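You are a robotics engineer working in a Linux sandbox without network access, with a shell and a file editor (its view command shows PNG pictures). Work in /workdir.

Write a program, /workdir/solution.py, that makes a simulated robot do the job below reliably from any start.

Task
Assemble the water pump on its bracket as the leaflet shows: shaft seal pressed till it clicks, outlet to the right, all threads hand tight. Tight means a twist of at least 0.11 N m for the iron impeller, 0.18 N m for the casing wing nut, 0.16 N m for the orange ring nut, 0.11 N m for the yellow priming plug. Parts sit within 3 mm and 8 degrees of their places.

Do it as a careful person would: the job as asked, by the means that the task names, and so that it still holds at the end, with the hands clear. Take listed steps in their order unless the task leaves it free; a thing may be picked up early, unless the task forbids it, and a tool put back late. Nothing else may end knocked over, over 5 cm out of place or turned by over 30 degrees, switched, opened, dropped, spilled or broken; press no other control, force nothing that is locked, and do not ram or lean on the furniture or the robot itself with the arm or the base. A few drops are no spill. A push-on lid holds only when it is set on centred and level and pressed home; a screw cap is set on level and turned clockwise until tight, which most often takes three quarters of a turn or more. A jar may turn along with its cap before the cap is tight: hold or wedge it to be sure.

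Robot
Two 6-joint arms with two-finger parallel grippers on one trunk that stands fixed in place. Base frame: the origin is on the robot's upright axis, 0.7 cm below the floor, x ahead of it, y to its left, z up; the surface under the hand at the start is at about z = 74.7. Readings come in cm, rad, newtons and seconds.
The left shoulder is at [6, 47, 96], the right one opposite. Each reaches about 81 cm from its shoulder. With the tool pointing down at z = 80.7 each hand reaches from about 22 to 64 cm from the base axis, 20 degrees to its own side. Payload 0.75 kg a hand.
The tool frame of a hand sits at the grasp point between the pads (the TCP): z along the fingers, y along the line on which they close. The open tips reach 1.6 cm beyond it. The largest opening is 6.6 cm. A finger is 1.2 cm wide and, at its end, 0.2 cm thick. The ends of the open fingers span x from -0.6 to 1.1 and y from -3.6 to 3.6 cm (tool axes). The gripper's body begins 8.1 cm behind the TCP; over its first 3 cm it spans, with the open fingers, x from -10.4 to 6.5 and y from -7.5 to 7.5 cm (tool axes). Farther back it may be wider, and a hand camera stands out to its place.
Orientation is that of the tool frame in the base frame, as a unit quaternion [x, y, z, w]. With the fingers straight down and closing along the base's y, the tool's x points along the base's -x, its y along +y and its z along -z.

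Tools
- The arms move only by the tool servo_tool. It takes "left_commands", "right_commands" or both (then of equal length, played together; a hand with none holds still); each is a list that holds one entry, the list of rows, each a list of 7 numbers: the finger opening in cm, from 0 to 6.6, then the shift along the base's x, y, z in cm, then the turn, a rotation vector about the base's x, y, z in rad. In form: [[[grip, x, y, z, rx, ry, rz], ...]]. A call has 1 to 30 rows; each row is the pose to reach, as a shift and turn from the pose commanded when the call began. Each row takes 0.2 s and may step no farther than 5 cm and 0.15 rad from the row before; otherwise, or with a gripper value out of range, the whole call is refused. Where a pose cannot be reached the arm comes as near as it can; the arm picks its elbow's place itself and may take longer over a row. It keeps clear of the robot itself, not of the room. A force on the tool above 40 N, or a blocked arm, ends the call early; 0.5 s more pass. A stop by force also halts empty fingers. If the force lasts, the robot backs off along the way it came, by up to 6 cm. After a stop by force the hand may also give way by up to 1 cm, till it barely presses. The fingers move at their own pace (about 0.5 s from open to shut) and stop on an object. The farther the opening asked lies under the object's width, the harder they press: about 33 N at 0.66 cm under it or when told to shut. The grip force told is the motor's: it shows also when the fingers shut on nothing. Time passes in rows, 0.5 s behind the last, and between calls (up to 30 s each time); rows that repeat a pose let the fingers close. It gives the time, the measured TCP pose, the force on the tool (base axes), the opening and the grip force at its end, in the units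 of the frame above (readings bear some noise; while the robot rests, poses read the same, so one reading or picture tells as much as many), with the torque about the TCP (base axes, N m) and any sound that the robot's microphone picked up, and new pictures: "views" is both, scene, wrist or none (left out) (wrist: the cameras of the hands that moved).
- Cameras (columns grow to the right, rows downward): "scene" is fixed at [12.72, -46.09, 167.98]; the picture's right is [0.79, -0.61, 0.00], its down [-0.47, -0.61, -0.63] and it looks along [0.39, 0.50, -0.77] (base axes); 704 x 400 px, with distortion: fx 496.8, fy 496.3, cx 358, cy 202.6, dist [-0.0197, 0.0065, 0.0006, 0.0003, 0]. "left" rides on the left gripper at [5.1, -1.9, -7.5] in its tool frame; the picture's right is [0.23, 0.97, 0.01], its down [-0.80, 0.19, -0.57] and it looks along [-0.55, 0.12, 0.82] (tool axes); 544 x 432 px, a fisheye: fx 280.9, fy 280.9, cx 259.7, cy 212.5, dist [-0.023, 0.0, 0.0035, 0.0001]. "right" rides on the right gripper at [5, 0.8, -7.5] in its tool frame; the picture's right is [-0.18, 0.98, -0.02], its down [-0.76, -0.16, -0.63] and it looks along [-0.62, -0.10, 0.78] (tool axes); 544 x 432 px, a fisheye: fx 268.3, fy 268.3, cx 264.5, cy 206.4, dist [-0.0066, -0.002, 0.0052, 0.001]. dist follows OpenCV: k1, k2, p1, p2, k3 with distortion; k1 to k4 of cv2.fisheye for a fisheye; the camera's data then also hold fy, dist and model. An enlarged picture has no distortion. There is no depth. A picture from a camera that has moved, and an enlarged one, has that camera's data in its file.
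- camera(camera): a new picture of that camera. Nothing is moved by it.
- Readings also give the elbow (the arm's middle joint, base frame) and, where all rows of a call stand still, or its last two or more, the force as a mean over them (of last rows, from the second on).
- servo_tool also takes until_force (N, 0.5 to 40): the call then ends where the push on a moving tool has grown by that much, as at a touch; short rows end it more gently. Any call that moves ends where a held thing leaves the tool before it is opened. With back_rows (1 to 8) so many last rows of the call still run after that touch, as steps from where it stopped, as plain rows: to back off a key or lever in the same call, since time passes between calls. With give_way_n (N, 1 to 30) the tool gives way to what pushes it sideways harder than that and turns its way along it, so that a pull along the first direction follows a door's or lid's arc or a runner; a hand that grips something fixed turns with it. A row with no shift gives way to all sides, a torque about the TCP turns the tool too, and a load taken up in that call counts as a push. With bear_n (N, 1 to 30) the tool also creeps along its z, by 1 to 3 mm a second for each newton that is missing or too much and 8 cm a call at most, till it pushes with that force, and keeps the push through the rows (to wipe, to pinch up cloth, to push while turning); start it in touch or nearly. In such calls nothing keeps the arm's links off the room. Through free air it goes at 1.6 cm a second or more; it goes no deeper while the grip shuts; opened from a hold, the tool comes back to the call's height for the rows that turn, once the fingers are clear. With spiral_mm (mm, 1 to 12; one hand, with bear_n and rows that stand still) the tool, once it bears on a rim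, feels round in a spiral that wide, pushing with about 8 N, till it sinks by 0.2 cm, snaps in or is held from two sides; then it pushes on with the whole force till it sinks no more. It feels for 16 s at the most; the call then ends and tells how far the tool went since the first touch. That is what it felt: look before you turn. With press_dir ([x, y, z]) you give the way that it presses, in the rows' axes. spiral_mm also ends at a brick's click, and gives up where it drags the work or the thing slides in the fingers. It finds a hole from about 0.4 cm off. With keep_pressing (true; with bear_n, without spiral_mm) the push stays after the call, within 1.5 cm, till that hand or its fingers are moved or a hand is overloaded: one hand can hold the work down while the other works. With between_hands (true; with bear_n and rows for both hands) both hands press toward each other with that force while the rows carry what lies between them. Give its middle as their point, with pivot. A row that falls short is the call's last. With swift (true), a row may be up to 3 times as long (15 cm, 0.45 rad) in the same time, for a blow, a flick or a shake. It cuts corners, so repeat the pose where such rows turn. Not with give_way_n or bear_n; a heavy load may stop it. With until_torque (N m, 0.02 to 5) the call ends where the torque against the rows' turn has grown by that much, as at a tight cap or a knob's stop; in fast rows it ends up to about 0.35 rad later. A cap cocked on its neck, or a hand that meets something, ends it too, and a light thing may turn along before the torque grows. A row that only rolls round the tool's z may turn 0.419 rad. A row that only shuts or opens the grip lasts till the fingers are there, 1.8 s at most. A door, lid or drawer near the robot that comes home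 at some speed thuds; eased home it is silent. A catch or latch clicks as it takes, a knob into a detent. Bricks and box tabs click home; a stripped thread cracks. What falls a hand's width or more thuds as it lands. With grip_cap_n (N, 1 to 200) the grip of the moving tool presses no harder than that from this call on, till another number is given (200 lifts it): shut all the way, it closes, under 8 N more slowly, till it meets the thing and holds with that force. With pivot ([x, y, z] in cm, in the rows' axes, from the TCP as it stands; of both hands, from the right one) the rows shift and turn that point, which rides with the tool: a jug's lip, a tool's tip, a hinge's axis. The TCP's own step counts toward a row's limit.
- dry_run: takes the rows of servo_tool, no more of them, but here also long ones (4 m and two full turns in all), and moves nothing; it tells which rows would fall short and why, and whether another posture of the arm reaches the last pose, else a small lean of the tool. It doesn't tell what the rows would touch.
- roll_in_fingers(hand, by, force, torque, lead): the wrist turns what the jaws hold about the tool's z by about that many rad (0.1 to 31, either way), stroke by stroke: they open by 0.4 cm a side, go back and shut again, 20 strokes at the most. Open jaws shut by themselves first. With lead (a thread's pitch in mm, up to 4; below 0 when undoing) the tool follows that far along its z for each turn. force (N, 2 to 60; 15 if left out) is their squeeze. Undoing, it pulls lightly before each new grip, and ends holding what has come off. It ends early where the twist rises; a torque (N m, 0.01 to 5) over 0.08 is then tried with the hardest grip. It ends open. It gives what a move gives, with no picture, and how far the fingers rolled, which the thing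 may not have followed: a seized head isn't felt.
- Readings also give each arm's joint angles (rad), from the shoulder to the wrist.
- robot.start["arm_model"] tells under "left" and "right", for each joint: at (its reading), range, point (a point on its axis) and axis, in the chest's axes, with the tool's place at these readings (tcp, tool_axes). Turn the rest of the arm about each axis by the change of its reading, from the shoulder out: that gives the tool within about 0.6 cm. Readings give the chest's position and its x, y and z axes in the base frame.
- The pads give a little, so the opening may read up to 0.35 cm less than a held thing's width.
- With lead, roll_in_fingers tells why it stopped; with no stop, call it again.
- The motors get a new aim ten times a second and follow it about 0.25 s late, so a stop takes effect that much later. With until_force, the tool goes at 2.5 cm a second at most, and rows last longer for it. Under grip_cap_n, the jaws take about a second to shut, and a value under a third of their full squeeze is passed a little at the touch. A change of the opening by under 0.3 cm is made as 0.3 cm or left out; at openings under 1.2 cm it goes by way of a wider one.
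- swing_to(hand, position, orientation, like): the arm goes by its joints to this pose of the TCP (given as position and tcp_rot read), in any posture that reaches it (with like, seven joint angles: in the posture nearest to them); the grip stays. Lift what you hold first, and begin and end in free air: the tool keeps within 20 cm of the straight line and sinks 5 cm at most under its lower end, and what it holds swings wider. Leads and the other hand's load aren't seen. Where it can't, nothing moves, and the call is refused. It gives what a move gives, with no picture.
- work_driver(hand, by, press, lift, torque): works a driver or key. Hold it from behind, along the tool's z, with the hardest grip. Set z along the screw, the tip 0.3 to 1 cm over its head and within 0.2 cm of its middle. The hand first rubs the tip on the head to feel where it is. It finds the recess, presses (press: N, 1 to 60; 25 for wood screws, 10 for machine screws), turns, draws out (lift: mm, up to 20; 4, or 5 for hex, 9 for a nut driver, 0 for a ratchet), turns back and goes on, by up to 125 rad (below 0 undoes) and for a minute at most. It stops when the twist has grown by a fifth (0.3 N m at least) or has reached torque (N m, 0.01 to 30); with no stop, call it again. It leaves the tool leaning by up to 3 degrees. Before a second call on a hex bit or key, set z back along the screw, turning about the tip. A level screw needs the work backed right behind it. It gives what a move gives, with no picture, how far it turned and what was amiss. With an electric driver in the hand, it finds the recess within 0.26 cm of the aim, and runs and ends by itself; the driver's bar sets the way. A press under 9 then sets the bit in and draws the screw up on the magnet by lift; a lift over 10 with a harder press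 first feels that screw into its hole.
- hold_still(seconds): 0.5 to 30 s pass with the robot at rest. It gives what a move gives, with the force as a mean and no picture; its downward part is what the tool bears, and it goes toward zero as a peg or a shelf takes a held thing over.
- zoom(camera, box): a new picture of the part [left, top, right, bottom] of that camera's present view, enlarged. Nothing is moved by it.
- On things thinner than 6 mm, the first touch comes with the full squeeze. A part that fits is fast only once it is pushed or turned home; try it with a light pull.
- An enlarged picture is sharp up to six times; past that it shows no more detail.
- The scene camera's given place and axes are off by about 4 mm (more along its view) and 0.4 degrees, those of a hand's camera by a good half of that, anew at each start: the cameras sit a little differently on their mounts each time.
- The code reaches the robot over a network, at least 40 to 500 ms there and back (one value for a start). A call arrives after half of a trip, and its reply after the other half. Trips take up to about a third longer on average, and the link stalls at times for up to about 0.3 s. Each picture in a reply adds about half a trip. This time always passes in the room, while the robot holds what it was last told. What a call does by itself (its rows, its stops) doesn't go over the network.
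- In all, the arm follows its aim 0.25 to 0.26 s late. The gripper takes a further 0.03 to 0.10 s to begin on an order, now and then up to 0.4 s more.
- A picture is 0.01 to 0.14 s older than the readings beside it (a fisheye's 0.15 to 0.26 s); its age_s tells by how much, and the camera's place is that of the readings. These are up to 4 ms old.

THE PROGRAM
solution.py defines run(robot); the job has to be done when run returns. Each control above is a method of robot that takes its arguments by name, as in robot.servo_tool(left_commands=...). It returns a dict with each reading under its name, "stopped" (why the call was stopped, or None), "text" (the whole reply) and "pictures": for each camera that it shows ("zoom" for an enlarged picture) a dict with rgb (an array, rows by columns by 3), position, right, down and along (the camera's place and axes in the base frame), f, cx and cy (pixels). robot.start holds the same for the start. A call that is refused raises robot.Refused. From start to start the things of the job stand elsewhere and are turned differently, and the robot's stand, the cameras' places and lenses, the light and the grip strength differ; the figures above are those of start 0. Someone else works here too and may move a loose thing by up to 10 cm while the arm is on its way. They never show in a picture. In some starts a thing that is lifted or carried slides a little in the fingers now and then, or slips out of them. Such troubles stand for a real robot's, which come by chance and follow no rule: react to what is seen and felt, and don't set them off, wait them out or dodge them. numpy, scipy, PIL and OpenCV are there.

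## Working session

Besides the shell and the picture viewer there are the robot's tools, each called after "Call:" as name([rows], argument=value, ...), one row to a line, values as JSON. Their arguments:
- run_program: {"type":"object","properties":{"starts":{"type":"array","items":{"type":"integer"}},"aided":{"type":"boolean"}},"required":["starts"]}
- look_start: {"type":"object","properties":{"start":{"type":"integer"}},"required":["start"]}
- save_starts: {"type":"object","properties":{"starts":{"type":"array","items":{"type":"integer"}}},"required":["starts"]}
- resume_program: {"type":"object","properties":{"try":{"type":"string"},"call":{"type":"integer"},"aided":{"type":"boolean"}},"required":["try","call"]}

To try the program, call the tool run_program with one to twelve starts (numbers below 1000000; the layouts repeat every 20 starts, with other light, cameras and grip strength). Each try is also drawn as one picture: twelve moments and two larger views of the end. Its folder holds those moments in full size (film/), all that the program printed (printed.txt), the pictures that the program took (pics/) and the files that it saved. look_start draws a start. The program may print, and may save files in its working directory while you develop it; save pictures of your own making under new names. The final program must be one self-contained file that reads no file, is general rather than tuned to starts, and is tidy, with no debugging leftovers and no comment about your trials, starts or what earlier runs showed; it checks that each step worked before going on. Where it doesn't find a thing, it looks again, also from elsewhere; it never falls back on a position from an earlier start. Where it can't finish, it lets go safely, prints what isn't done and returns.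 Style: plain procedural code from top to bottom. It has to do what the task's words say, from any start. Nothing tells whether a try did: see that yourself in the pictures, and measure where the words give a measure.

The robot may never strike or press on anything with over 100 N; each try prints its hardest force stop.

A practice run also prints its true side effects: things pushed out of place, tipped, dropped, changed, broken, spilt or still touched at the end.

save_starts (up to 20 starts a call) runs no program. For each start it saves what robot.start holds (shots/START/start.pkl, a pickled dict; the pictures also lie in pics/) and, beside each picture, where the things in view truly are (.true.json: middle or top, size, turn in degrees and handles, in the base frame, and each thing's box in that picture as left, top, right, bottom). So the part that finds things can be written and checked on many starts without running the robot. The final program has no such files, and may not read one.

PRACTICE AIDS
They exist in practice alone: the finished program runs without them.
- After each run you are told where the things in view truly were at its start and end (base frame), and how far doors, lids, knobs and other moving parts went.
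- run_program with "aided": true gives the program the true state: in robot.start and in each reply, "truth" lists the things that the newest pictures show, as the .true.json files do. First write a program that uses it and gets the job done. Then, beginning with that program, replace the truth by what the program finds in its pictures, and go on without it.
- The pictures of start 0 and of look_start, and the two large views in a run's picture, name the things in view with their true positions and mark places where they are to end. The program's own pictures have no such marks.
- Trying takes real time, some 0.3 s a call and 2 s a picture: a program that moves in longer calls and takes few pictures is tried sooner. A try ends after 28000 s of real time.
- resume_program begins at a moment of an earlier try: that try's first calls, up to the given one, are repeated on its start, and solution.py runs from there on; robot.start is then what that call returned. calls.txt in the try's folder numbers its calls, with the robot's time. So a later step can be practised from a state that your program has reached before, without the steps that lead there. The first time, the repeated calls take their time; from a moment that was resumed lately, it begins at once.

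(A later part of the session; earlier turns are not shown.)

```bash
cd /workdir/dev && wc -l src/*.py && cat src/10_geometry.py src/14_solids.py src/15_shapes.py
```

```text
   256 src/10_geometry.py
   140 src/14_solids.py
    56 src/15_shapes.py
   250 src/20_motion.py
   155 src/25_fit.py
   161 src/30_calib.py
   207 src/35_find.py
   146 src/38_search.py
   143 src/40_plan.py
   232 src/45_handle.py
   109 src/50_screw.py
   215 src/60_job.py
  2070 total
"""Assemble the water pump on its bracket with two arms and their hand cameras.

Lengths are in cm, angles in rad, and a pose is a 4 x 4 matrix in the base frame.
"""
from collections import namedtuple
from functools import cache, lru_cache, reduce
from operator import itemgetter

import cv2
import numpy as np
from numpy.linalg import inv, norm
from scipy import ndimage, sparse
from scipy.sparse.csgraph import connected_components
from scipy.spatial import ConvexHull, KDTree
from scipy.spatial.transform import Rotation

cv2.setNumThreads(1)

HANDS = ("left", "right")
OTHER = {"left": "right", "right": "left"}
UP = np.array([0.0, 0.0, 1.0])

LINK = {}    # the robot, its latest readings and the sounds that it has heard
ARM = {}     # per hand: calibration, commanded pose and grip
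ROOM = {"size": 1.0}    # size of the kit, bench height, obstacles
PAST = {"grips": [], "mistakes": [], "places": {}}    # grips tried, things mistaken for parts, where lost parts last were
BODY = {}    # per thing: its kind, its pose, the hand that holds it and whether it is mounted


class Setback(Exception):
    """A step has not worked out."""


# ---------------------------------------------------------------- geometry

def frame(turn=(0, 0, 0), shift=(0, 0, 0)):
    """Pose(s) from rotation vector(s) and shift(s)."""
    turn, shift = np.broadcast_arrays(np.asarray(turn, float), np.asarray(shift, float))
    pose = np.zeros(turn.shape[:-1] + (4, 4))
    matrix = Rotation.from_rotvec(turn.reshape(-1, 3).copy()).as_matrix()
    pose[..., :3, :3] = matrix.reshape(turn.shape + (3,))
    pose[..., :3, 3] = shift
    pose[..., 3, 3] = 1
    return pose


def spin(axis, angle):
    """Pose(s) turned about the x (0), y (1) or z (2) axis."""
    angle = np.asarray(angle, float)
    i, j = (axis + 1) % 3, (axis + 2) % 3
    pose = np.zeros(angle.shape + (4, 4)) + np.eye(4)
    pose[..., i, i] = pose[..., j, j] = np.cos(angle)
    pose[..., j, i] = np.sin(angle)
    pose[..., i, j] = -np.sin(angle)
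    return pose


def shifted(pose, shift):
    return frame(shift=shift) @ pose


def turned(pose, point, angle):
    """The pose turned about the upright line through the point."""
    return frame(np.multiply.outer(angle, UP), point) @ frame(shift=-point) @ pose


def nudged(pose, twist):
    """The pose turned about its own origin by twist[:3] and shifted by twist[3:]."""
    twist = np.asarray(twist, float)
    result = frame(twist[..., :3]) @ pose
    result[..., :3, 3] = pose[..., :3, 3] + twist[..., 3:]
    return result


def twist_between(start, end):
    """The twist that nudges start into end."""
    turn = end[..., :3, :3] @ np.swapaxes(start[..., :3, :3], -1, -2)
    return np.concatenate([Rotation.from_matrix(turn).as_rotvec(), end[..., :3, 3] - start[..., :3, 3]], -1)


def carry_points(pose, points):
    return np.asarray(points, float) @ np.swapaxes(pose[..., :3, :3], -1, -2) + (
        pose[:3, 3] if pose.ndim == 2 else pose[..., None, :3, 3])


def unit(vectors):
    return vectors / (norm(vectors, axis=-1, keepdims=True) + 1e-12)


def wrapped(angle, period=2 * np.pi):
    return (angle + period / 2) % period - period / 2


def yaw_of(pose):
    return np.arctan2(pose[..., 1, 0], pose[..., 0, 0])


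def tilt_of(pose):
    return np.arccos(np.clip(pose[..., 2, 2], -1, 1))


def combinations(*values):
    """Every combination of the values, as one flat array for each."""
    return [grid.ravel() for grid in np.meshgrid(*values, indexing="ij")]


# ---------------------------------------------------------------- arms

UPPER_ARM, FOREARM, TOOL_LENGTH, ELBOW_CRANK = 30.585, 30.0, 19.98, 0.196
FULL_OPEN = 6.6
PLATFORM = np.array([19.5, 85.0])    # x of the front and z of the top of what the arms stand on


def forward(hand, joints):
    """Tool pose(s) for six joint angles, counted alike for both arms."""
    waist, shoulder, elbow, twist, pitch, roll = np.moveaxis(np.asarray(joints, float), -1, 0)
    return (frame(shift=ARM[hand]["shoulder"]) @ spin(2, waist) @ spin(1, shoulder + ELBOW_CRANK)
            @ frame(shift=UP * UPPER_ARM) @ spin(1, elbow - ELBOW_CRANK) @ frame(shift=UP * FOREARM)
            @ spin(2, twist) @ spin(1, pitch) @ spin(2, roll) @ frame(shift=UP * TOOL_LENGTH))


def wrist_offset(hand, tool):
    return tool[..., :3, 3] - TOOL_LENGTH * tool[..., :3, 2] - ARM[hand]["shoulder"]


def inverse(hand, tool):
    """Joint angles for tool pose(s); the arm is stretched where the pose is too far."""
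    wrist = wrist_offset(hand, tool)
    cosine = (np.sum(wrist ** 2, -1) - UPPER_ARM ** 2 - FOREARM ** 2) / (2 * UPPER_ARM * FOREARM)
    bend = np.arccos(np.clip(cosine, -1, 1))
    waist = np.arctan2(wrist[..., 1], wrist[..., 0])
    lift = (np.arctan2(norm(wrist[..., :2], axis=-1), wrist[..., 2])
            - np.arctan2(FOREARM * np.sin(bend), UPPER_ARM + FOREARM * np.cos(bend)))
    rest = spin(1, -lift - bend) @ spin(2, -waist) @ tool
    return np.stack([waist, lift - ELBOW_CRANK, bend + ELBOW_CRANK,
                     np.arctan2(rest[..., 1, 2], rest[..., 0, 2]), tilt_of(rest),
                     np.arctan2(rest[..., 2, 1], -rest[..., 2, 0])], -1)


def heading(hand, point):
    """Direction from the shoulder to the point(s), seen from above."""
    offset = np.asarray(point)[..., :2] - ARM[hand]["shoulder"][:2]
    return np.arctan2(offset[..., 1], offset[..., 0])


def leaning(point, direction, lean, roll=0.0):
    """Tool pose(s) at the point with the fingers leaning from straight down toward the direction."""
    return frame(shift=point) @ spin(2, direction) @ spin(1, np.pi - np.asarray(lean)) @ spin(2, roll)


def command(name, **arguments):
    reply = getattr(LINK["robot"], name)(**arguments)
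    if "left_position" in reply:
        LINK["readings"] = reply
    LINK["heard"] += str(reply.get("heard") or "")
    return reply


def read_pose(hand):
    """The tool pose as the motors tell it."""
    readings = LINK["readings"]
    return frame(Rotation.from_quat(readings[hand + "_tcp_rot"]).as_rotvec(), readings[hand + "_position"])


def gap_of(hand):
    return LINK["readings"][hand + "_finger_gap"]


def with_offsets(hand, pose, offsets):
    joints = inverse(hand, pose)
    return forward(hand, joints + offsets) @ inv(forward(hand, joints)) @ pose


def tool_pose(hand):
    """Where the tool truly is."""
    return ARM[hand]["base"] @ with_offsets(hand, read_pose(hand), ARM[hand]["offsets"])


def as_read(hand, pose):
    """What the motors read when the tool truly is at the pose(s)."""
    return with_offsets(hand, inv(ARM[hand]["base"]) @ pose, -ARM[hand]["offsets"])


def begin(robot):
    start = robot.start
    LINK.update(robot=robot, readings=start, heard="")
    for hand in HANDS:
        lens = {key: value for key, value in start["pictures"][hand].items() if key != "rgb"}
        ARM[hand] = dict(shoulder=np.add(start["chest position"], start["arm_model"][hand]["point"][1]),
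                         offsets=np.zeros(6), base=np.eye(4), slack=np.zeros(6), grip=FULL_OPEN, lens=lens,
                         size=start["pictures"][hand]["rgb"].shape[1::-1],
                         mount=inv(read_pose(hand)) @ given_pose(lens), cast=0)
        ARM[hand]["aim"] = forward(hand, joints_now(hand) - sag_of(joints_now(hand)))


# ---------------------------------------------------------------- cameras

def given_pose(picture):
    axes = np.column_stack([picture["right"], picture["down"], picture["along"]])
    return frame(Rotation.from_matrix(axes).as_rotvec(), picture["position"])


def fisheye_gain(view, angle):
    return 1 + sum(k * angle ** (2 * n + 2) for n, k in enumerate(view["dist"]))


def project(view, points):
    """Pixels of base-frame points in a hand picture or an enlarged one."""
    local = carry_points(inv(view["pose"]), points)
    if view.get("model") == "fisheye":
        radius = norm(local[..., :2], axis=-1, keepdims=True) + 1e-9
        angle = np.arctan2(radius, local[..., 2:])
        flat = local[..., :2] / radius * angle * fisheye_gain(view, np.minimum(angle, 1.3))
    else:
        flat = local[..., :2] / np.maximum(local[..., 2:], 1e-3)
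    return flat * [view["f"], view.get("fy", view["f"])] + [view["cx"], view["cy"]]


def lens_rays(view, pixels):
    """Unit rays through the pixels, in the camera's own axes."""
    flat = (np.asarray(pixels, float) - [view["cx"], view["cy"]]) / [view["f"], view.get("fy", view["f"])]
    radius = norm(flat, axis=-1, keepdims=True) + 1e-9
    angle = np.arctan(radius)
    if view.get("model") == "fisheye":
        for _ in range(6):
            angle = radius / fisheye_gain(view, angle)
    return np.concatenate([flat / radius * np.sin(angle), np.cos(angle)], -1)


def camera_now(hand):
    return dict(ARM[hand]["lens"], pose=tool_pose(hand) @ ARM[hand]["mount"])


def as_view(camera, picture):
    """A picture with its camera's true pose and the state of both grippers."""
    view = dict(picture, camera=camera, grippers={hand: (tool_pose(hand), gap_of(hand)) for hand in HANDS})
    if camera in HANDS:
        view.update(pose=camera_now(camera)["pose"], read=read_pose(camera))
    else:
        view.update(pose=given_pose(picture))
    return view


def snapshot(hand):
    return as_view(hand, command("camera", camera=hand)["pictures"][hand])


def close_up(hand, points, margin=0.5):
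    """An enlarged picture that holds the points and a margin around them."""
    spots = np.reshape(points, (-1, 1, 3)) + margin * np.vstack([np.eye(3), -np.eye(3)])
    size = np.array(ARM[hand]["size"])
    pixels = np.clip(project(camera_now(hand), spots.reshape(-1, 3)), 0, size)
    half = np.clip(np.ptp(pixels, axis=0).max() / 2, 40, size.min() / 2)
    middle = np.clip((pixels.min(0) + pixels.max(0)) / 2, half, size - half)
    box = [int(value) for value in np.r_[middle - half, middle + half]]
    return as_view(hand, command("zoom", camera=hand, box=box)["pictures"]["zoom"])


# ---------------------------------------------------------------- solids

def lathe(outline, at=(0, 0, 0), turn=(0, 0, 0)):
    """A solid of revolution; the outline runs anticlockwise as radius, height, radius, height ..."""
    return dict(outline=np.reshape(outline, (-1, 2)).astype(float), half=0, pose=frame(turn, at))


def prism(outline, half, at=(0, 0, 0), turn=(0, 0, 0)):
    """An outline in x and z, drawn out by half to either side along y."""
    return dict(lathe(outline, at, turn), half=half)


def loft(*sections):
    """The convex solid through rectangles given as z, least x, greatest x, least y, greatest y."""
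    corners = np.array([[(x0, y0, z), (x1, y0, z), (x1, y1, z), (x0, y1, z)] for z, x0, x1, y0, y1 in sections], float)
    return dict(corners=corners, pose=np.eye(4))


def around(angles, *pieces):
    return [dict(piece, pose=spin(2, angle) @ piece["pose"]) for angle in angles for piece in pieces]


def piece_distance(piece, points):
    local = carry_points(inv(piece["pose"]), points).astype(np.float32)
    if "corners" in piece:
        planes = ConvexHull(piece["corners"].reshape(-1, 3)).equations.astype(np.float32)
        return reduce(np.maximum, (local @ plane[:3] + plane[3] for plane in planes))
    x, z = local[:, 0] if piece["half"] else np.hypot(local[:, 0], local[:, 1]), local[:, 2]
    nearest, inside = np.full(len(x), 1e4, np.float32), np.zeros(len(x), bool)
    for (x0, z0), (x1, z1) in zip(piece["outline"].tolist(), np.roll(piece["outline"], -1, 0).tolist()):
        dx, dz, u, v = x1 - x0, z1 - z0, x - x0, z - z0
        inside ^= ((z0 > z) != (z1 > z)) & ((v * dx - u * dz) * dz > 0)
        if piece["half"] or x0 or x1:
            share = np.clip((u * dx + v * dz) / (dx * dx + dz * dz), 0, 1)
            nearest = np.minimum(nearest, (u - share * dx) ** 2 + (v - share * dz) ** 2)
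    distance = np.where(inside, -np.sqrt(nearest), np.sqrt(nearest))
    return np.maximum(distance, abs(local[:, 1]) - piece["half"]) if piece["half"] else distance


def piece_edges(piece, eye):
    """Middles and spans of short bits of the piece's creases, and of its contour as seen from the eye."""
    curves = np.zeros((2, 0, 3))
    if "corners" in piece:
        corners = piece["corners"]
        ends = np.vstack([corners[:1], corners[:-1]]), np.vstack([np.roll(corners[:1], 1, 1), corners[1:]])
    else:
        corner, following = piece["outline"], np.roll(piece["outline"], -1, 0)
        normal = unit((following - corner)[:, ::-1] * [1, -1])
        sharp = corner[np.sum(normal * np.roll(normal, 1, 0), 1) < 0.9]
        if piece["half"]:
            ends = [np.vstack([np.insert(points, 1, side * piece["half"], 1) for points, side in run])
                    for run in ([(corner, 1), (corner, -1), (sharp, 1)], [(following, 1), (following, -1), (sharp, -1)])]
        else:
            def revolved(points, angles):
                return np.stack(np.broadcast_arrays(points[:, :1] * np.cos(angles), points[:, :1] * np.sin(angles),
                                                    points[:, 1:]), -1).reshape(-1, 3)

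            x, y, z = carry_points(inv(piece["pose"]), eye)
            convex = normal[:, 0] > 0.1
            cosine = np.sum(normal * (corner - [0, z]), 1)[convex] / (normal[convex, 0] * np.hypot(x, y) + 1e-9)
            angles = np.arctan2(y, x) + np.arccos(np.clip(cosine, -1, 1))[:, None] * [1, -1]
            last = np.where(abs(cosine[:, None]) < 1, following[convex], corner[convex])
            ends = revolved(corner[convex], angles), revolved(last, angles)
            angles = np.arange(120) * np.pi / 60
            curves = revolved(sharp, angles), revolved(sharp * [np.pi / 60, 0], angles + np.pi / 2)
    start, span = ends[0].reshape(-1, 1, 3), (ends[1] - ends[0]).reshape(-1, 1, 3) / 24
    points = np.vstack([curves[0], (start + span * np.arange(0.5, 24)[:, None]).reshape(-1, 3)])
    return carry_points(piece["pose"], points), np.vstack([curves[1], np.repeat(span[:, 0], 24, 0)]) @ piece["pose"][:3, :3].T


@cache
def solid(kind):
    """The kind's signed distance on a grid, its bounds, and points on its skin."""
    points = np.vstack([piece_edges(piece, 30 * UP)[0] for piece in SHAPES[kind]])
    low, high = points.min(0), points.max(0)
    cell = (np.prod(high - low + 0.5) / 1.5e5) ** (1 / 3)
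    axes = [np.arange(a - 3 * cell, b + 4 * cell, cell) for a, b in zip(low, high)]
    nodes = np.column_stack(combinations(*axes))
    grid = reduce(np.minimum, (piece_distance(piece, nodes) for piece in SHAPES[kind]))
    skin = nodes[abs(grid) < cell / 2]
    skin = skin[np.argsort(-norm(skin - (low + high) / 2, axis=1))]
    skin = skin[np.unique(np.round(skin / max(0.25, 3 * cell)), axis=0, return_index=True)[1]]
    return dict(grid=grid.reshape([len(axis) for axis in axes]), origin=low - 3 * cell, cell=cell, low=low, high=high, skin=skin)


def size_of(kind):
    return 1.0 if kind in ("finger", "gripper") else ROOM["size"]


def distance_to(kind, pose, points):
    """Signed distance of the points from a solid at the pose(s)."""
    shape, size = solid(kind), size_of(kind)
    index = (carry_points(inv(pose), points) / size - shape["origin"]) / shape["cell"]
    inner = np.clip(index, 0, np.array(shape["grid"].shape) - 1)
    near = ndimage.map_coordinates(shape["grid"], inner.reshape(-1, 3).T, order=1).reshape(inner.shape[:-1])
    return size * np.copysign(np.hypot(near, norm(index - inner, axis=-1) * shape["cell"]), near)


def skin_of(kind, pose):
    return carry_points(pose, solid(kind)["skin"] * size_of(kind))


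def gripper_solids(tool, gap):
    tip, finger = tool @ frame(shift=TIP), frame(shift=[0, gap / 2, 0])
    return [("finger", tip @ finger), ("finger", tip @ np.diag([1.0, -1, 1, 1]) @ finger), ("gripper", tool)]


def in_sight(points, eye, solids):
    """Which of the points no solid hides from the eye."""
    seen = np.ones(len(points), bool)
    rays, far = unit(eye - points), norm(eye - points, axis=1) - 2.5
    for kind, pose in solids:
        shape = solid(kind)
        offset = carry_points(pose, (shape["low"] + shape["high"]) / 2) - points
        ahead = np.sum(offset * rays, 1)
        chord = np.sqrt(np.maximum(norm(shape["high"] - shape["low"]) ** 2 / 3.6 - np.sum(offset ** 2, 1) + ahead ** 2, 0))
        along, end = np.maximum(ahead - chord, shape["cell"]), np.minimum(ahead + chord, far)
        for _ in range(30):
            live = np.flatnonzero(seen & (along < end))
            if not len(live):
                break
            distance = distance_to(kind, pose, points[live] + along[live, None] * rays[live])
            seen[live] = distance > -0.2 * shape["cell"]
            along[live] += np.maximum(distance, 0.7 * shape["cell"] + 0.03 * along[live])
    return seen


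def standing(without=None):
    """The known solids that no hand holds."""
    return [(body["kind"], body["pose"]) for name, body in BODY.items() if name != without and not body["hand"]]


def assembly(without=None):
    return [(body["kind"], body["pose"]) for name, body in BODY.items() if name != without and body["mounted"]]


def load_of(hand):
    return next((body for body in BODY.values() if body["hand"] == hand), None)


# ---------------------------------------------------------------- the gripper and the kit

ORDER = ["seal", "shim", "impeller", "gasket", "diffuser", "neck ring", "casing", "wing nut 1", "wing nut 2", "wing nut 3",
         "washer", "plug", "valve", "hose tail", "ring nut"]
STUD_ANGLES = np.radians([90, -30, -150])
STUD_CIRCLE = 5.8
STUD_ENDS = np.vstack(carry_points(spin(2, STUD_ANGLES), [[STUD_CIRCLE, 0, height] for height in (5.75, 5, 4.2)]))
PORT = np.array([0, -6.35, 4.28])
QUARTER = np.pi / 2
DROOP = 2.2    # how far the gasket hangs down when it is held by its wall
WINGED = ("wing nut", "plug")
TIP = np.array([0.35, 0.05, 1.5])    # middle of the fingers' ends in the tool frame


def ring(inner, outer, height, bevel):
    return lathe([inner + bevel, 0, outer - bevel, 0, outer, bevel, outer, height - bevel,
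                  outer - bevel, height, inner + bevel, height, inner, height - bevel, inner, bevel])


SHAPES = {
    "finger": [loft((0, -0.505, 0.505, -0.01, 0.15), (-4.6, -2.105, 1.405, 0.45, 2.2)),
               loft((-4.6, -2.1, 1.4, 0.45, 2.2), (-6.5, -3, 2.5, 0.8, 2.6), (-9, -2.5, 1.7, 1.0, 2.7))],
    "gripper": [loft((-7.3, -2.3, 1.9, -7.6, 7.6), (-10.2, -4.1, 1.9, -7.6, 7.6)),
                loft((-10, -4, 2.2, -2.8, 2.8), (-21, -3.5, 3, -3.2, 3.2)),
                loft((-9.4, -11, -9.5, -2.8, 2.8), (-12, -11.8, -3, -2.8, 2.8), (-14, -8.5, -3, -2.8, 2.8)),
                loft((-7, 4.8, 6.4, -3, 3), (-9.4, 1.5, 6.4, -3, 3))],
    "bracket": [lathe([0, -2.75, 4, -2.75, 4, -0.77, 5.5, -0.77, 5.5, 0, 4.5, 0, 4.5, 0.3, 4.4, 0.4, 4.3, 0.4, 4.2, 0.3,
                       4.2, 0, 0.59, 0, 0.59, 2.35, 0.46, 2.5, 0, 2.5]),
                *around(STUD_ANGLES, lathe([0, -0.77, 0.88, -0.77, 0.88, -0.01, 0.29, -0.01, 0.29, 5.8, 0.175, 6, 0, 6],
                                           (STUD_CIRCLE, 0, 0))),
                prism([-7.25, -3.3, 7.25, -3.3, 7.25, -2.75, -7.25, -2.75], 7.25)],
    "seal": [lathe([0.62, 0, 1.25, 0, 1.25, 0.32, 1.12, 0.32, 1.12, 0.87, 1.22, 0.87, 1.22, 1.16, 0.62, 1.16])],
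    "shim": [ring(0.615, 1.115, 0.2, 0.042)],
    "impeller": [lathe([0.62, 0, 3.35, 0, 3.35, 0.3, 0.96, 0.3, 0.96, 2.43, 0.81, 2.58, 0, 2.58, 0, 1.4, 0.62, 1.4])],
    "gasket": [ring(4.55, 5.22, 0.28, 0.05)],
    "diffuser": [lathe([3.7, 0, 4.14, 0, 4.14, 3, 3.94, 3.2, 1.52, 3.2, 1.52, 4.87, 1.42, 4.97, 1.19, 4.97, 1.19, 2.9,
                        3.7, 2.9])],
    "neck ring": [ring(1.6, 2.24, 0.64, 0.06)],
    "casing": [lathe([4.55, 0, 5.2, 0, 5.2, 0.43, 4.92, 0.7, 4.92, 3.64, 4.53, 4.13, 2, 4.13, 2, 6.6, 1.92, 6.73,
                      1.58, 6.73, 1.58, 3.75, 4.55, 3.6]),
               *around(STUD_ANGLES, lathe([0.33, 0, 0.765, 0, 0.765, 4.3, 0.48, 4.3, 0.33, 4.15], (STUD_CIRCLE, 0, 0))),
               lathe([0.8, 4.6, 1.24, 4.6, 1.24, 9.04, 0.8, 9.04], (0, 0, 1.79), (QUARTER, 0, 0)),
               lathe([0.685, -1.6, 1.107, -2, 1.107, 0, 0.685, 0], PORT)],
    "wing nut": [lathe([0.315, 0, 0.67, 0, 0.562, 0.865, 0.315, 0.865]),
                 *around([0, np.pi], prism([0.45, 0.16, 0.67, 0.16, 1.42, 0.78, 1.435, 1.28, 1.325, 1.5, 0.71, 1.5,
                                            0.45, 0.865], 0.124))],
    "washer": [ring(0.68, 1.1, 0.25, 0.045)],
    "plug": [lathe([0, 0, 0.535, 0, 0.655, 0.12, 0.655, 1.08, 1.125, 1.08, 1.125, 1.48, 0, 1.48]),
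             prism([-1.09, 1.48, 1.09, 1.48, 1.09, 2.85, -1.09, 2.85], 0.25)],
    "valve": [lathe([0, 0, 1.35, 0, 1.5, 0.15, 1.5, 0.72, 1.98, 0.72, 1.98, 1.02, 0.79, 1.02, 0.79, 2.12, 0.645, 2.27,
                     0, 2.27])],
    "hose tail": [lathe([0.85, 0, 1.97, 0, 1.97, 0.355, 1.2, 0.355, 1.2, 4.2, 1.055, 4.38, 0.85, 4.38])],
    "ring nut": [lathe([2.05, 0, 2.58, 0, 2.58, 1.92, 2.39, 2.1, 1.27, 2.1, 1.27, 1.72, 2.05, 1.72])],
}
```

```bash
cd /workdir/dev && cat src/20_motion.py src/25_fit.py
```

```text
# ---------------------------------------------------------------- motion

def joints_now(hand):
    return inverse(hand, read_pose(hand))


def joints_for(hand, pose):
    return inverse(hand, as_read(hand, pose))


def lag_of(joints):
    """How far friction keeps each moving joint behind its aim."""
    return np.array([0.0015, 0.75 * abs(sag_of(joints)[1]), 0.003, 0, 0, 0])


def sag_of(joints):
    """How far the arm's weight draws each joint past its aim."""
    upper, lower = np.sin(joints[1] + ELBOW_CRANK), np.sin(joints[1] + joints[2])
    return np.array([0, 0.0165 * upper + 0.0095 * lower + 0.0008, 0.004 * lower, 0, 0, 0])


def play(hand, aims, grip=None, **options):
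    """Command a run of aims, one a row, and a finger opening. Returns why the arm stopped short, if it did."""
    arm, aims = ARM[hand], np.reshape(aims, (-1, 4, 4))
    arm["grip"] = arm["grip"] if grip is None else float(np.clip(grip, 0, FULL_OPEN))
    for first in range(0, len(aims), 30):
        twists = twist_between(arm["aim"], aims[first:first + 30])
        rows = np.c_[np.full(len(twists), arm["grip"]), twists[:, 3:], twists[:, :3]].round(6).tolist()
        reply = command("servo_tool", **{hand + "_commands": [rows]}, **options)
        if reply["stopped"] or tail(reply): say('!!', tail(reply))
        if reply["stopped"] or "out of reach" in reply["text"]:
            arm.update(aim=read_pose(hand), slack=lag_of(joints_now(hand)))
            return reply["stopped"] or "out of reach"
        arm["aim"] = nudged(arm["aim"], twists[-1])
    return ""


def paced(poses, pace):
    """Thin a dense run of poses out to rows of at most that many cm, easing in and out."""
    steps = twist_between(poses[:-1], poses[1:])
    cost = np.maximum(norm(steps[:, :3], axis=1) / min(0.13, 0.12 * pace), norm(steps[:, 3:], axis=1) / max(pace, 1.0))
    along = np.r_[0, np.cumsum(cost)]
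    ease = min(0.4, along[-1] / 3)
    marks = np.linspace(ease, along[-1] - ease, int(np.ceil(along[-1] - 2 * ease)) + 1)
    return poses[np.r_[np.searchsorted(along, marks) if along[-1] > 0.5 else [], len(poses) - 1].astype(int)]


def follow(hand, stations, grip=None, pace=4.0, trust=0.8, **options):
    """Move the joints through the stations in spite of friction and sag; shift the believed aim by a share of what was missed."""
    arm, aims = ARM[hand], []
    stations = np.vstack([inverse(hand, arm["aim"]) - arm["slack"] + sag_of(joints_now(hand)), stations])
    path = np.vstack([np.linspace(a, b, 2 + int(abs(b - a).max() / 0.003)) for a, b in zip(stations, stations[1:])])
    for joints, step in zip(path, np.diff(path, axis=0, prepend=path[:1])):
        arm["slack"] = np.clip(arm["slack"] + 10 * step, -lag_of(joints), lag_of(joints))
        aims.append(joints + arm["slack"] - sag_of(joints))
    stopped = play(hand, paced(forward(hand, aims), pace), grip, **options)
    if not stopped:
        arm["aim"] = nudged(arm["aim"], trust * twist_between(forward(hand, path[-1]), read_pose(hand)))
    return stopped


def swing(hand, goal, grip=None, pace=4.0):
    """Go to a true pose by the joints."""
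    return follow(hand, joints_for(hand, goal), grip, pace)


def trim(hand, goal, grip=None):
    """One short step that brings the finger tips to their place in the goal, sparing joints that would have to turn back."""
    arm, joints, tip = ARM[hand], joints_now(hand), frame(shift=TIP)
    weight = np.repeat([50.0, 300.0], 3)
    slopes = twist_between(forward(hand, joints) @ tip, forward(hand, joints + 1e-4 * np.eye(6)) @ tip) * weight / 1e-4
    miss = twist_between(tool_pose(hand) @ tip, goal @ tip) * weight
    effort = np.array([60.0, 40, 40, 20, 20, 10])
    for _ in range(2):
        step = np.linalg.solve(slopes @ slopes.T + np.diag(effort ** 2), slopes @ miss)
        effort[step * arm["slack"] < 0] *= np.array([3, 20, 2, 1, 1, 1])[step * arm["slack"] < 0]
    step *= min(1, 0.03 / (abs(step).max() + 1e-9))
    slack = np.clip(arm["slack"] + np.array([1, 10, 1, 0, 0, 0]) * step * (abs(step) > 0.0005), -lag_of(joints), lag_of(joints))
    aim = inverse(hand, arm["aim"]) + step + slack - arm["slack"]
    arm["slack"] = slack
    return play(hand, forward(hand, aim), grip)


def tip_miss(hand, goal):
    return carry_points(goal, TIP) - carry_points(tool_pose(hand), TIP)


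def bearing(hand):
    """Whether the motors tell more of an upward push on the tool than friction alone would."""
    return LINK["readings"][hand + "_contact_force"][2] > 7.5


def settle(hand, goal, tolerance=0.05, tries=6):
    for _ in range(tries):
        if norm(tip_miss(hand, goal) * [1, 1, 0.4]) < tolerance:
            break
        trim(hand, goal)


def sink(hand, goal, step=0.15, steer=1.0, patience=0.1):
    """Go down to the goal in short steps, slower while off centre, or until the tool bears on something. Returns the height left."""
    refused = 0.0
    for _ in range(70):
        miss = tip_miss(hand, goal)
        if miss[2] > -0.04 or refused > (patience if bearing(hand) else 2.0):
            break
        down = min(-miss[2], np.clip(1.7 * step - 1.2 * steer * norm(miss[:2]), step / 4, step))
        if trim(hand, shifted(goal, miss * [steer - 1, steer - 1, -1] - down * UP)):
            break
        refused = max(0.0, refused + 0.8 * down - (tip_miss(hand, goal)[2] - miss[2]))
    return -tip_miss(hand, goal)[2]


# ---------------------------------------------------------------- keeping clear

def strain(hand, tools):
    """How awkward the tool pose(s) are for the arm; infinite where it cannot get there."""
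    _, shoulder, elbow, twist, pitch, roll = np.moveaxis(inverse(hand, tools) - ARM[hand]["offsets"], -1, 0)
    values = np.stack([norm(wrist_offset(hand, tools), axis=-1), shoulder, elbow, abs(twist), pitch, pitch, abs(roll)], -1)
    easy, utmost = np.array([[55.5, 1.0, 2.5, 1.4, 0.65, 1.7, 2.2], [59.55, 1.21, 2.9, 2.6, 0.1, 2.1, 2.85]])
    shares = np.maximum((values - easy) / (utmost - easy), 0)
    return np.where(shares.max(-1) < 1, shares ** 2 @ [2.3, 3, 2, 2, 3.8, 2, 2] + 0.03 * abs(roll), np.inf)


@cache
def feelers(kind):
    """Points on a finger or on the gripper's body, densest at the finger's end."""
    points = np.vstack([piece_edges(SHAPES[kind][0], UP)[0], solid(kind)["skin"]])
    spacing = 0.3 * 2.0 ** np.digitize(-points[:, 2:], [1.2, 4.7]) if kind == "finger" else np.full((len(points), 1), 1.8)
    return points[np.unique(np.c_[np.round(points / spacing), spacing], axis=0, return_index=True)[1]]


def gripper_points(gaps):
    fingers = [finger for gap in np.ravel(gaps) for finger in gripper_solids(np.eye(4), gap)[:2]]
    return np.vstack([*(carry_points(pose, feelers(kind)) for kind, pose in fingers), feelers("gripper")])


def room_at(points, without=None, most=3.0):
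    """Distance of each point from the nearest thing or the robot's own platform, the bench aside."""
    room = np.minimum(ROOM["obstacles"].query(points, distance_upper_bound=most)[0],
                      np.max(points[..., ::2] - PLATFORM, axis=-1).clip(max=most))
    for kind, pose in standing(without):
        near = norm(points - middle_of(kind, pose), axis=-1) < 0.6 * norm(solid(kind)["high"] - solid(kind)["low"]) + most
        if near.any():
            room[near] = np.minimum(room[near], distance_to(kind, pose, points[near]))
    return room


def crowding(tools, gaps, without=None, margin=0.3, load=None):
    """For each tool pose, 0 where the gripper has all the room it wants at the opening(s) and 1 where it touches something."""
    if len(tools) > 200:
        return np.concatenate([crowding(some, gaps, without, margin, load) for some in np.array_split(tools, 8)])
    own = gripper_points(gaps)
    if load:
        own = np.vstack([own, skin_of(load["kind"], load["held"])[::3]])
    points = carry_points(tools, own)
    studs = carry_points(inv(tools) @ BODY["bracket"]["pose"], STUD_ENDS * ROOM["size"])
    rooms = [(own, np.minimum(room_at(points, without), points[..., 2] - ROOM["bench"] + 0.3)),
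             *((studs, distance_to(*piece, studs) - 0.25) for piece in gripper_solids(np.eye(4), np.max(gaps)))]
    return np.max([np.max(1 - room / np.minimum(margin + 0.12 * norm(spots - TIP, axis=-1), 2.5), axis=-1, initial=0.0)
                   for spots, room in rooms], axis=0)


def price_of(crowded):
    return 2 * crowded ** 2 + 60 * max(crowded - 0.8, 0)


def cheapest(costs, surcharge, patience=150):
    """Index and total of the cheapest choice, reckoning the surcharge only for those that may still win."""
    best = None, np.inf
    for flat in np.argsort(costs, axis=None)[:patience]:
        index = np.unravel_index(flat, costs.shape)
        if costs[index] >= best[1] - 0.1:
            break
        best = min(best, (index, costs[index] + surcharge(*index)), key=itemgetter(1))
    return best


def raised(hand, tool, height):
    """The tool pose lifted by that much, and drawn in as far as the arm needs."""
    wrist = wrist_offset(hand, tool) + height * UP
    return shifted(tool, height * UP - unit(wrist * [1, 1, 0]) * max(0, norm(wrist) - 59.6))


def rise(hand, height, grip=None, pace=1.0):
    return follow(hand, [joints_for(hand, raised(hand, tool_pose(hand), share * height)) for share in (0.3, 0.6, 1)], grip, pace)


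def travel(hand, goal, grip=None):
    """Go up, over and down to the goal, as low as the things on the way allow."""
    park(OTHER[hand])
    start, load, best = tool_pose(hand), load_of(hand), (np.inf, None)
    hanging = -UP * DROOP * bool(load and load["kind"] == "gasket")
    for height in (0, 5, 9, 13, 17, 22, 28):
        lifts = [max(ROOM["bench"] + height - pose[2, 3], least) for pose, least in ((start, 0), (goal, 1))]
        stations = joints_for(hand, np.array([start, raised(hand, start, lifts[0] / 2), raised(hand, start, lifts[0]),
                                              raised(hand, goal, lifts[1]), raised(hand, goal, lifts[1] / 2), goal]))
        way = shifted(paced(forward(hand, np.linspace(stations[2], stations[3], 200) + ARM[hand]["offsets"]), 2.0), hanging)
        best = min(best, (crowding(way, max(gap_of(hand), grip or 0), margin=2.5, load=load).max(), stations), key=itemgetter(0))
        if best[0] < 0.2 or norm(twist_between(start, goal) * [10, 10, 6, 1, 1, 0]) < 1.5:
            break
    stopped = follow(hand, best[1][1:], grip, 2.5 if load else 3.5)
    if "left the tool" in stopped and gap_of(hand) > 0.15:    # a soft part that is held lightly can seem lost
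        travel(hand, goal, grip)
    elif stopped:
        raise Setback(f"the {hand} arm has not got to its goal: {stopped}")


def park(hand):
    """Take the hand up and out of the way, and right its wrist if that has folded over."""
    goal = leaning(ARM[hand]["shoulder"] + [24, 0, 6], 0.0, 0.1)
    if norm(tool_pose(hand)[:3, 3] - goal[:3, 3]) > 8:
        lifted = raised(hand, tool_pose(hand), max(0, goal[2, 3] - 6 - tool_pose(hand)[2, 3]))
        follow(hand, joints_for(hand, np.array([lifted, goal])))
    if LINK["readings"][hand + "_joint angles"][5] * LINK["robot"].start[hand + "_joint angles"][5] < 0:
        start = LINK["robot"].start
        command("swing_to", hand=hand, position=goal[:3, 3].tolist(), orientation=list(start[hand + "_tcp_rot"]),
                like=[0, *start[hand + "_joint angles"][1:6], 0])
        ARM[hand].update(aim=read_pose(hand), slack=np.zeros(6))


def viewpoint(point, distance, hands=HANDS, wish=None):
    """A hand and its pose for a free look at the point, from about the direction that is wished for."""
    direction, lean = combinations(np.arange(0, 2 * np.pi, np.pi / 12), np.arange(-0.45, 0.8, 0.15))
    ray = unit(np.array([-0.3, 0, 1]))
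    tools = np.array([leaning(point, direction, lean) @ frame(shift=-ARM[hand]["mount"][:3, 3] - distance * ray) for hand in hands])
    sides = -tools[0, :, :3, :3] @ ray
    costs = np.array([strain(hand, own) + 0.01 * norm(tool_pose(hand)[:3, 3] - point) for hand, own in zip(hands, tools)])
    costs += 4 * abs(sides[:, 2] - 0.85) if wish is None else 6 * norm(sides - unit(wish), axis=1)
    screens = [(kind, pose) for kind, pose in standing() if norm(middle_of(kind, pose)[:2] - point[:2]) > 2]

    def surcharge(side, number):
        line = point + np.outer(np.arange(2, distance, 0.7), sides[number])
        hidden = np.sum(ROOM["obstacles"].query(line)[0] < 1.2) + 4 * (not in_sight(point[None], line[-1], screens)[0])
        return min(hidden, 4) + price_of(crowding(tools[side, number], FULL_OPEN, margin=2.5))

    index, cost = cheapest(costs, surcharge)
    if cost > 20:
        raise Setback("no hand can look there")
    return hands[index[0]], tools[index]


def look_at(point, radius, hands=HANDS, wish=None):
    """Take a hand's camera to where it sees that far round the point. Returns the hand."""
    hand, tool = viewpoint(point, 15 + radius, hands, wish)
    travel(hand, tool, FULL_OPEN)
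    command("hold_still", seconds=0.5)
    return hand


# ---------------------------------------------------------------- fitting solids to pictures

def edges_of(solids, eye):
    points, spans = [], []
    for kind, pose in solids:
        size = size_of(kind)
        for piece in SHAPES[kind][:1 if kind == "finger" else None]:
            middle, span = piece_edges(piece, carry_points(inv(pose), eye) / size)
            points.append(carry_points(pose, size * middle))
            spans.append(size * span @ pose[:3, :3].T)
    return np.vstack(points), np.vstack(spans)


def in_picture(view, points):
    pixels = project(view, points)
    inside = np.all((pixels > 4) & (pixels < np.subtract(view["rgb"].shape[1::-1], 5)), axis=-1)
    return inside & (unit(points - view["pose"][:3, 3]) @ view["pose"][:3, 2] > 0.55)


def hands_in(view):
    return [piece for tool, gap in view["grippers"].values() for piece in gripper_solids(tool, gap)]


def visible_edges(solids, view, screens=(), count=600):
    """Evenly spread points on the edges that the view shows, their pixels and their normals there."""
    eye = view["pose"][:3, 3]
    points, spans = edges_of(solids, eye)
    pixels = project(view, points)
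    spans = project(view, points + spans / 2) - project(view, points - spans / 2)
    length = np.cumsum(norm(spans, axis=1) * in_picture(view, points))
    chosen = np.flatnonzero(np.diff(length // max(2.0, length[-1] / count), prepend=0))
    chosen = chosen[in_sight(points[chosen], eye, [*solids, *screens, *hands_in(view)])]
    return points[chosen], pixels[chosen], unit(spans[chosen, ::-1] * [1, -1]), chosen


def softened(view):
    """The picture on a scale on which dark and light things have about equal contrast."""
    if "soft" not in view:
        blur = 0.6 if view.get("model") == "fisheye" else 0.9
        view["soft"] = cv2.GaussianBlur(np.log(view["rgb"].astype(np.float32) + 40), (0, 0), blur)
    return view["soft"]


def edge_peaks(view, pixels, normals, reach):
    """Strength (0 to 1) and exact offset of the edges met along each normal, pixel by pixel."""
    steps = np.arange(-reach - 2, reach + 3)
    line = pixels[:, None] + steps[:, None] * normals[:, None]
    rows = [cv2.remap(softened(view), (line + side * normals[:, None, ::-1] * [1, -1]).astype(np.float32), None,
                      cv2.INTER_LINEAR, borderMode=cv2.BORDER_REPLICATE) for side in (-1.5, 0, 1.5)]
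    mean = sum(rows) / 3
    across = norm(mean[:, 2:] - mean[:, :-2], axis=2) / 2
    along = norm(rows[2] - rows[0], axis=2)[:, 2:-2] / 3
    before, here, after = across[:, :-2], across[:, 1:-1], across[:, 2:]
    clean = np.maximum(here - 1.5 * along - 0.004, 0) * ((here > before) & (here >= after))
    return clean / (clean + 0.02), steps[2:-2] + np.clip((after - before) / (4 * here - 2 * before - 2 * after + 1e-9), -0.5, 0.5)


def pixel_slopes(view, points):
    return (project(view, points + 0.01 * np.eye(3)[:, None]) - project(view, points)) / 0.01


def edge_slopes(view, points, normals, centre):
    """Pixels along the normals for a turn about the centre, a shift, and a growth."""
    by_shift = np.sum(pixel_slopes(view, points) * normals, 2).T
    return np.c_[np.cross(points - centre, by_shift), by_shift, np.sum((points - centre) * by_shift, 1)]


def pulled_to_edges(strength, offset, expected, blur):
    """For each model point the offset of the edges near where it is expected, and how sure that is."""
    vote = strength * np.exp(-0.5 * ((offset - expected[..., None]) / blur) ** 2)
    total = vote.sum(-1)
    return (vote * offset).sum(-1) / (total + 1e-9), total / (total + 0.25)


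def middle_of(kind, pose):
    return carry_points(pose, size_of(kind) * UP * (solid(kind)["low"] + solid(kind)["high"]) / 2)


def fit(solids, views, spread, screens=(), blurs=(4, 2, 1.2), growth=1e-6, wobble=0.0015):
    """Move the solids as one until their edges lie on those of the pictures.

    spread is how far they may turn about and shift along x, y and z; wobble is each picture's own error.
    Returns the move, the share of the edges that were found, and by how much the solids seem larger.
    """
    centre = middle_of(*solids[0])
    spread = np.r_[spread, growth, np.repeat([wobble * view["f"] * (len(views) > 1) for view in views], 2)] + 1e-6
    state = np.zeros(len(spread))
    move, support = np.eye(4), 0.0
    for blur in blurs:
        found = []
        for number, view in enumerate(views):
            points, pixels, normals, _ = visible_edges([(kind, move @ pose) for kind, pose in solids], view, screens)
            if len(points) > 10:
                slopes = np.zeros((len(points), len(state)))
                slopes[:, :7] = edge_slopes(view, points, normals, centre + state[3:6])
                slopes[:, 7 + 2 * number:9 + 2 * number] = normals
                pixels += normals * (slopes[:, 6:] @ state[6:])[:, None]
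                found.append((slopes, *edge_peaks(view, pixels, normals, int(3 * blur + 3))))
        if not found:
            return move, 0.0, 0.0
        slopes, strength, offset = map(np.vstack, zip(*found))
        change = np.zeros(len(state))
        for _ in range(10):
            target, sure = pulled_to_edges(strength, offset, slopes @ change, blur)
            weighted = slopes.T * sure / (4 * blur ** 2)
            change = np.linalg.solve(weighted @ slopes + np.diag(spread ** -2), weighted @ target - state / spread ** 2)
        state += change
        move, support = frame(state[:3], centre + state[3:6]) @ frame(shift=-centre), sure.mean()
    return move, support, state[6]


def edge_energy(view, shrink):
    """For each of eight directions, how much more of an edge each pixel is than its surroundings."""
    maps = view.setdefault("energy", {})
    if shrink not in maps:
        small = cv2.resize(softened(view), None, fx=1 / shrink, fy=1 / shrink, interpolation=cv2.INTER_AREA)
        dx, dy = cv2.Scharr(small, -1, 1, 0) / 32, cv2.Scharr(small, -1, 0, 1) / 32
        slopes = [norm(dx * np.cos(angle) + dy * np.sin(angle), axis=2) for angle in np.arange(8, dtype=np.float32) * np.pi / 8]
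        clean = np.maximum(slopes - np.roll(slopes, 4, 0) - 0.006, 0)
        maps[shrink] = np.array([np.pad(cv2.GaussianBlur(edge, (0, 0), 0.7) - cv2.GaussianBlur(edge, (0, 0), 5), 1)
                                 for edge in clean / (clean + 0.06)], np.float16)
    return maps[shrink]


def best_shift(solids, views, reach, screens=()):
    """The shift within reach (along x, y and z) at which the solids' edges meet the most edges, and its score."""
    centre = middle_of(*solids[0])
    step = max(0.08, (np.prod(np.add(reach, 0.05)) / 1000) ** (1 / 3))
    shifts = np.column_stack(combinations(*[np.linspace(-far, far, 2 * round(far / step) + 1) * (far > step / 2) for far in reach]))
    shifts = shifts.astype(np.float32)
    scores, count = np.zeros(len(shifts)), 20
    for view in views:
        points, pixels, normals, _ = visible_edges(solids, view, screens, 300)
        shrink = 2 ** int(np.clip(np.log2(1.4 * step * view["f"] / norm(centre - view["pose"][:3, 3])), 0, 3))
        energy = edge_energy(view, shrink)
        slopes = np.array([*pixel_slopes(view, points), pixels + 0.5 + shrink], np.float32) / shrink
        columns, rows = (np.clip(np.insert(shifts, 3, 1, 1) @ slopes[..., axis], 0, energy.shape[2 - axis] - 1).astype(np.int16)
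                         for axis in (0, 1))
        direction = np.round(np.arctan2(normals[:, 1], normals[:, 0]) * 8 / np.pi).astype(int) % 8
        scores += energy[direction, rows, columns].sum(1, np.float32)
        count += len(pixels)
    scores *= 1 - 0.05 * np.sum((shifts / np.add(reach, 0.05)) ** 2, 1)
    return shifts[scores.argmax()], scores.max() / count


def locate(kind, guesses, views, reach, turn=0.05, screens=(), tries=2):
    """The best pose of a solid near any of the guessed ones, and the share of its edges that the views show there."""
    rough = [(*best_shift([(kind, guess)], views[-3:], reach, screens), guess) for guess in np.reshape(guesses, (-1, 4, 4))]
    results = []
    for shift, _, guess in sorted(rough, key=itemgetter(1))[-tries:]:
        move, support, _ = fit([(kind, shifted(guess, shift))], views, np.r_[np.ones(3) * turn, np.minimum(reach, 0.5)], screens)
        results.append((move @ shifted(guess, shift), support))
    return max(results, key=itemgetter(1))
```

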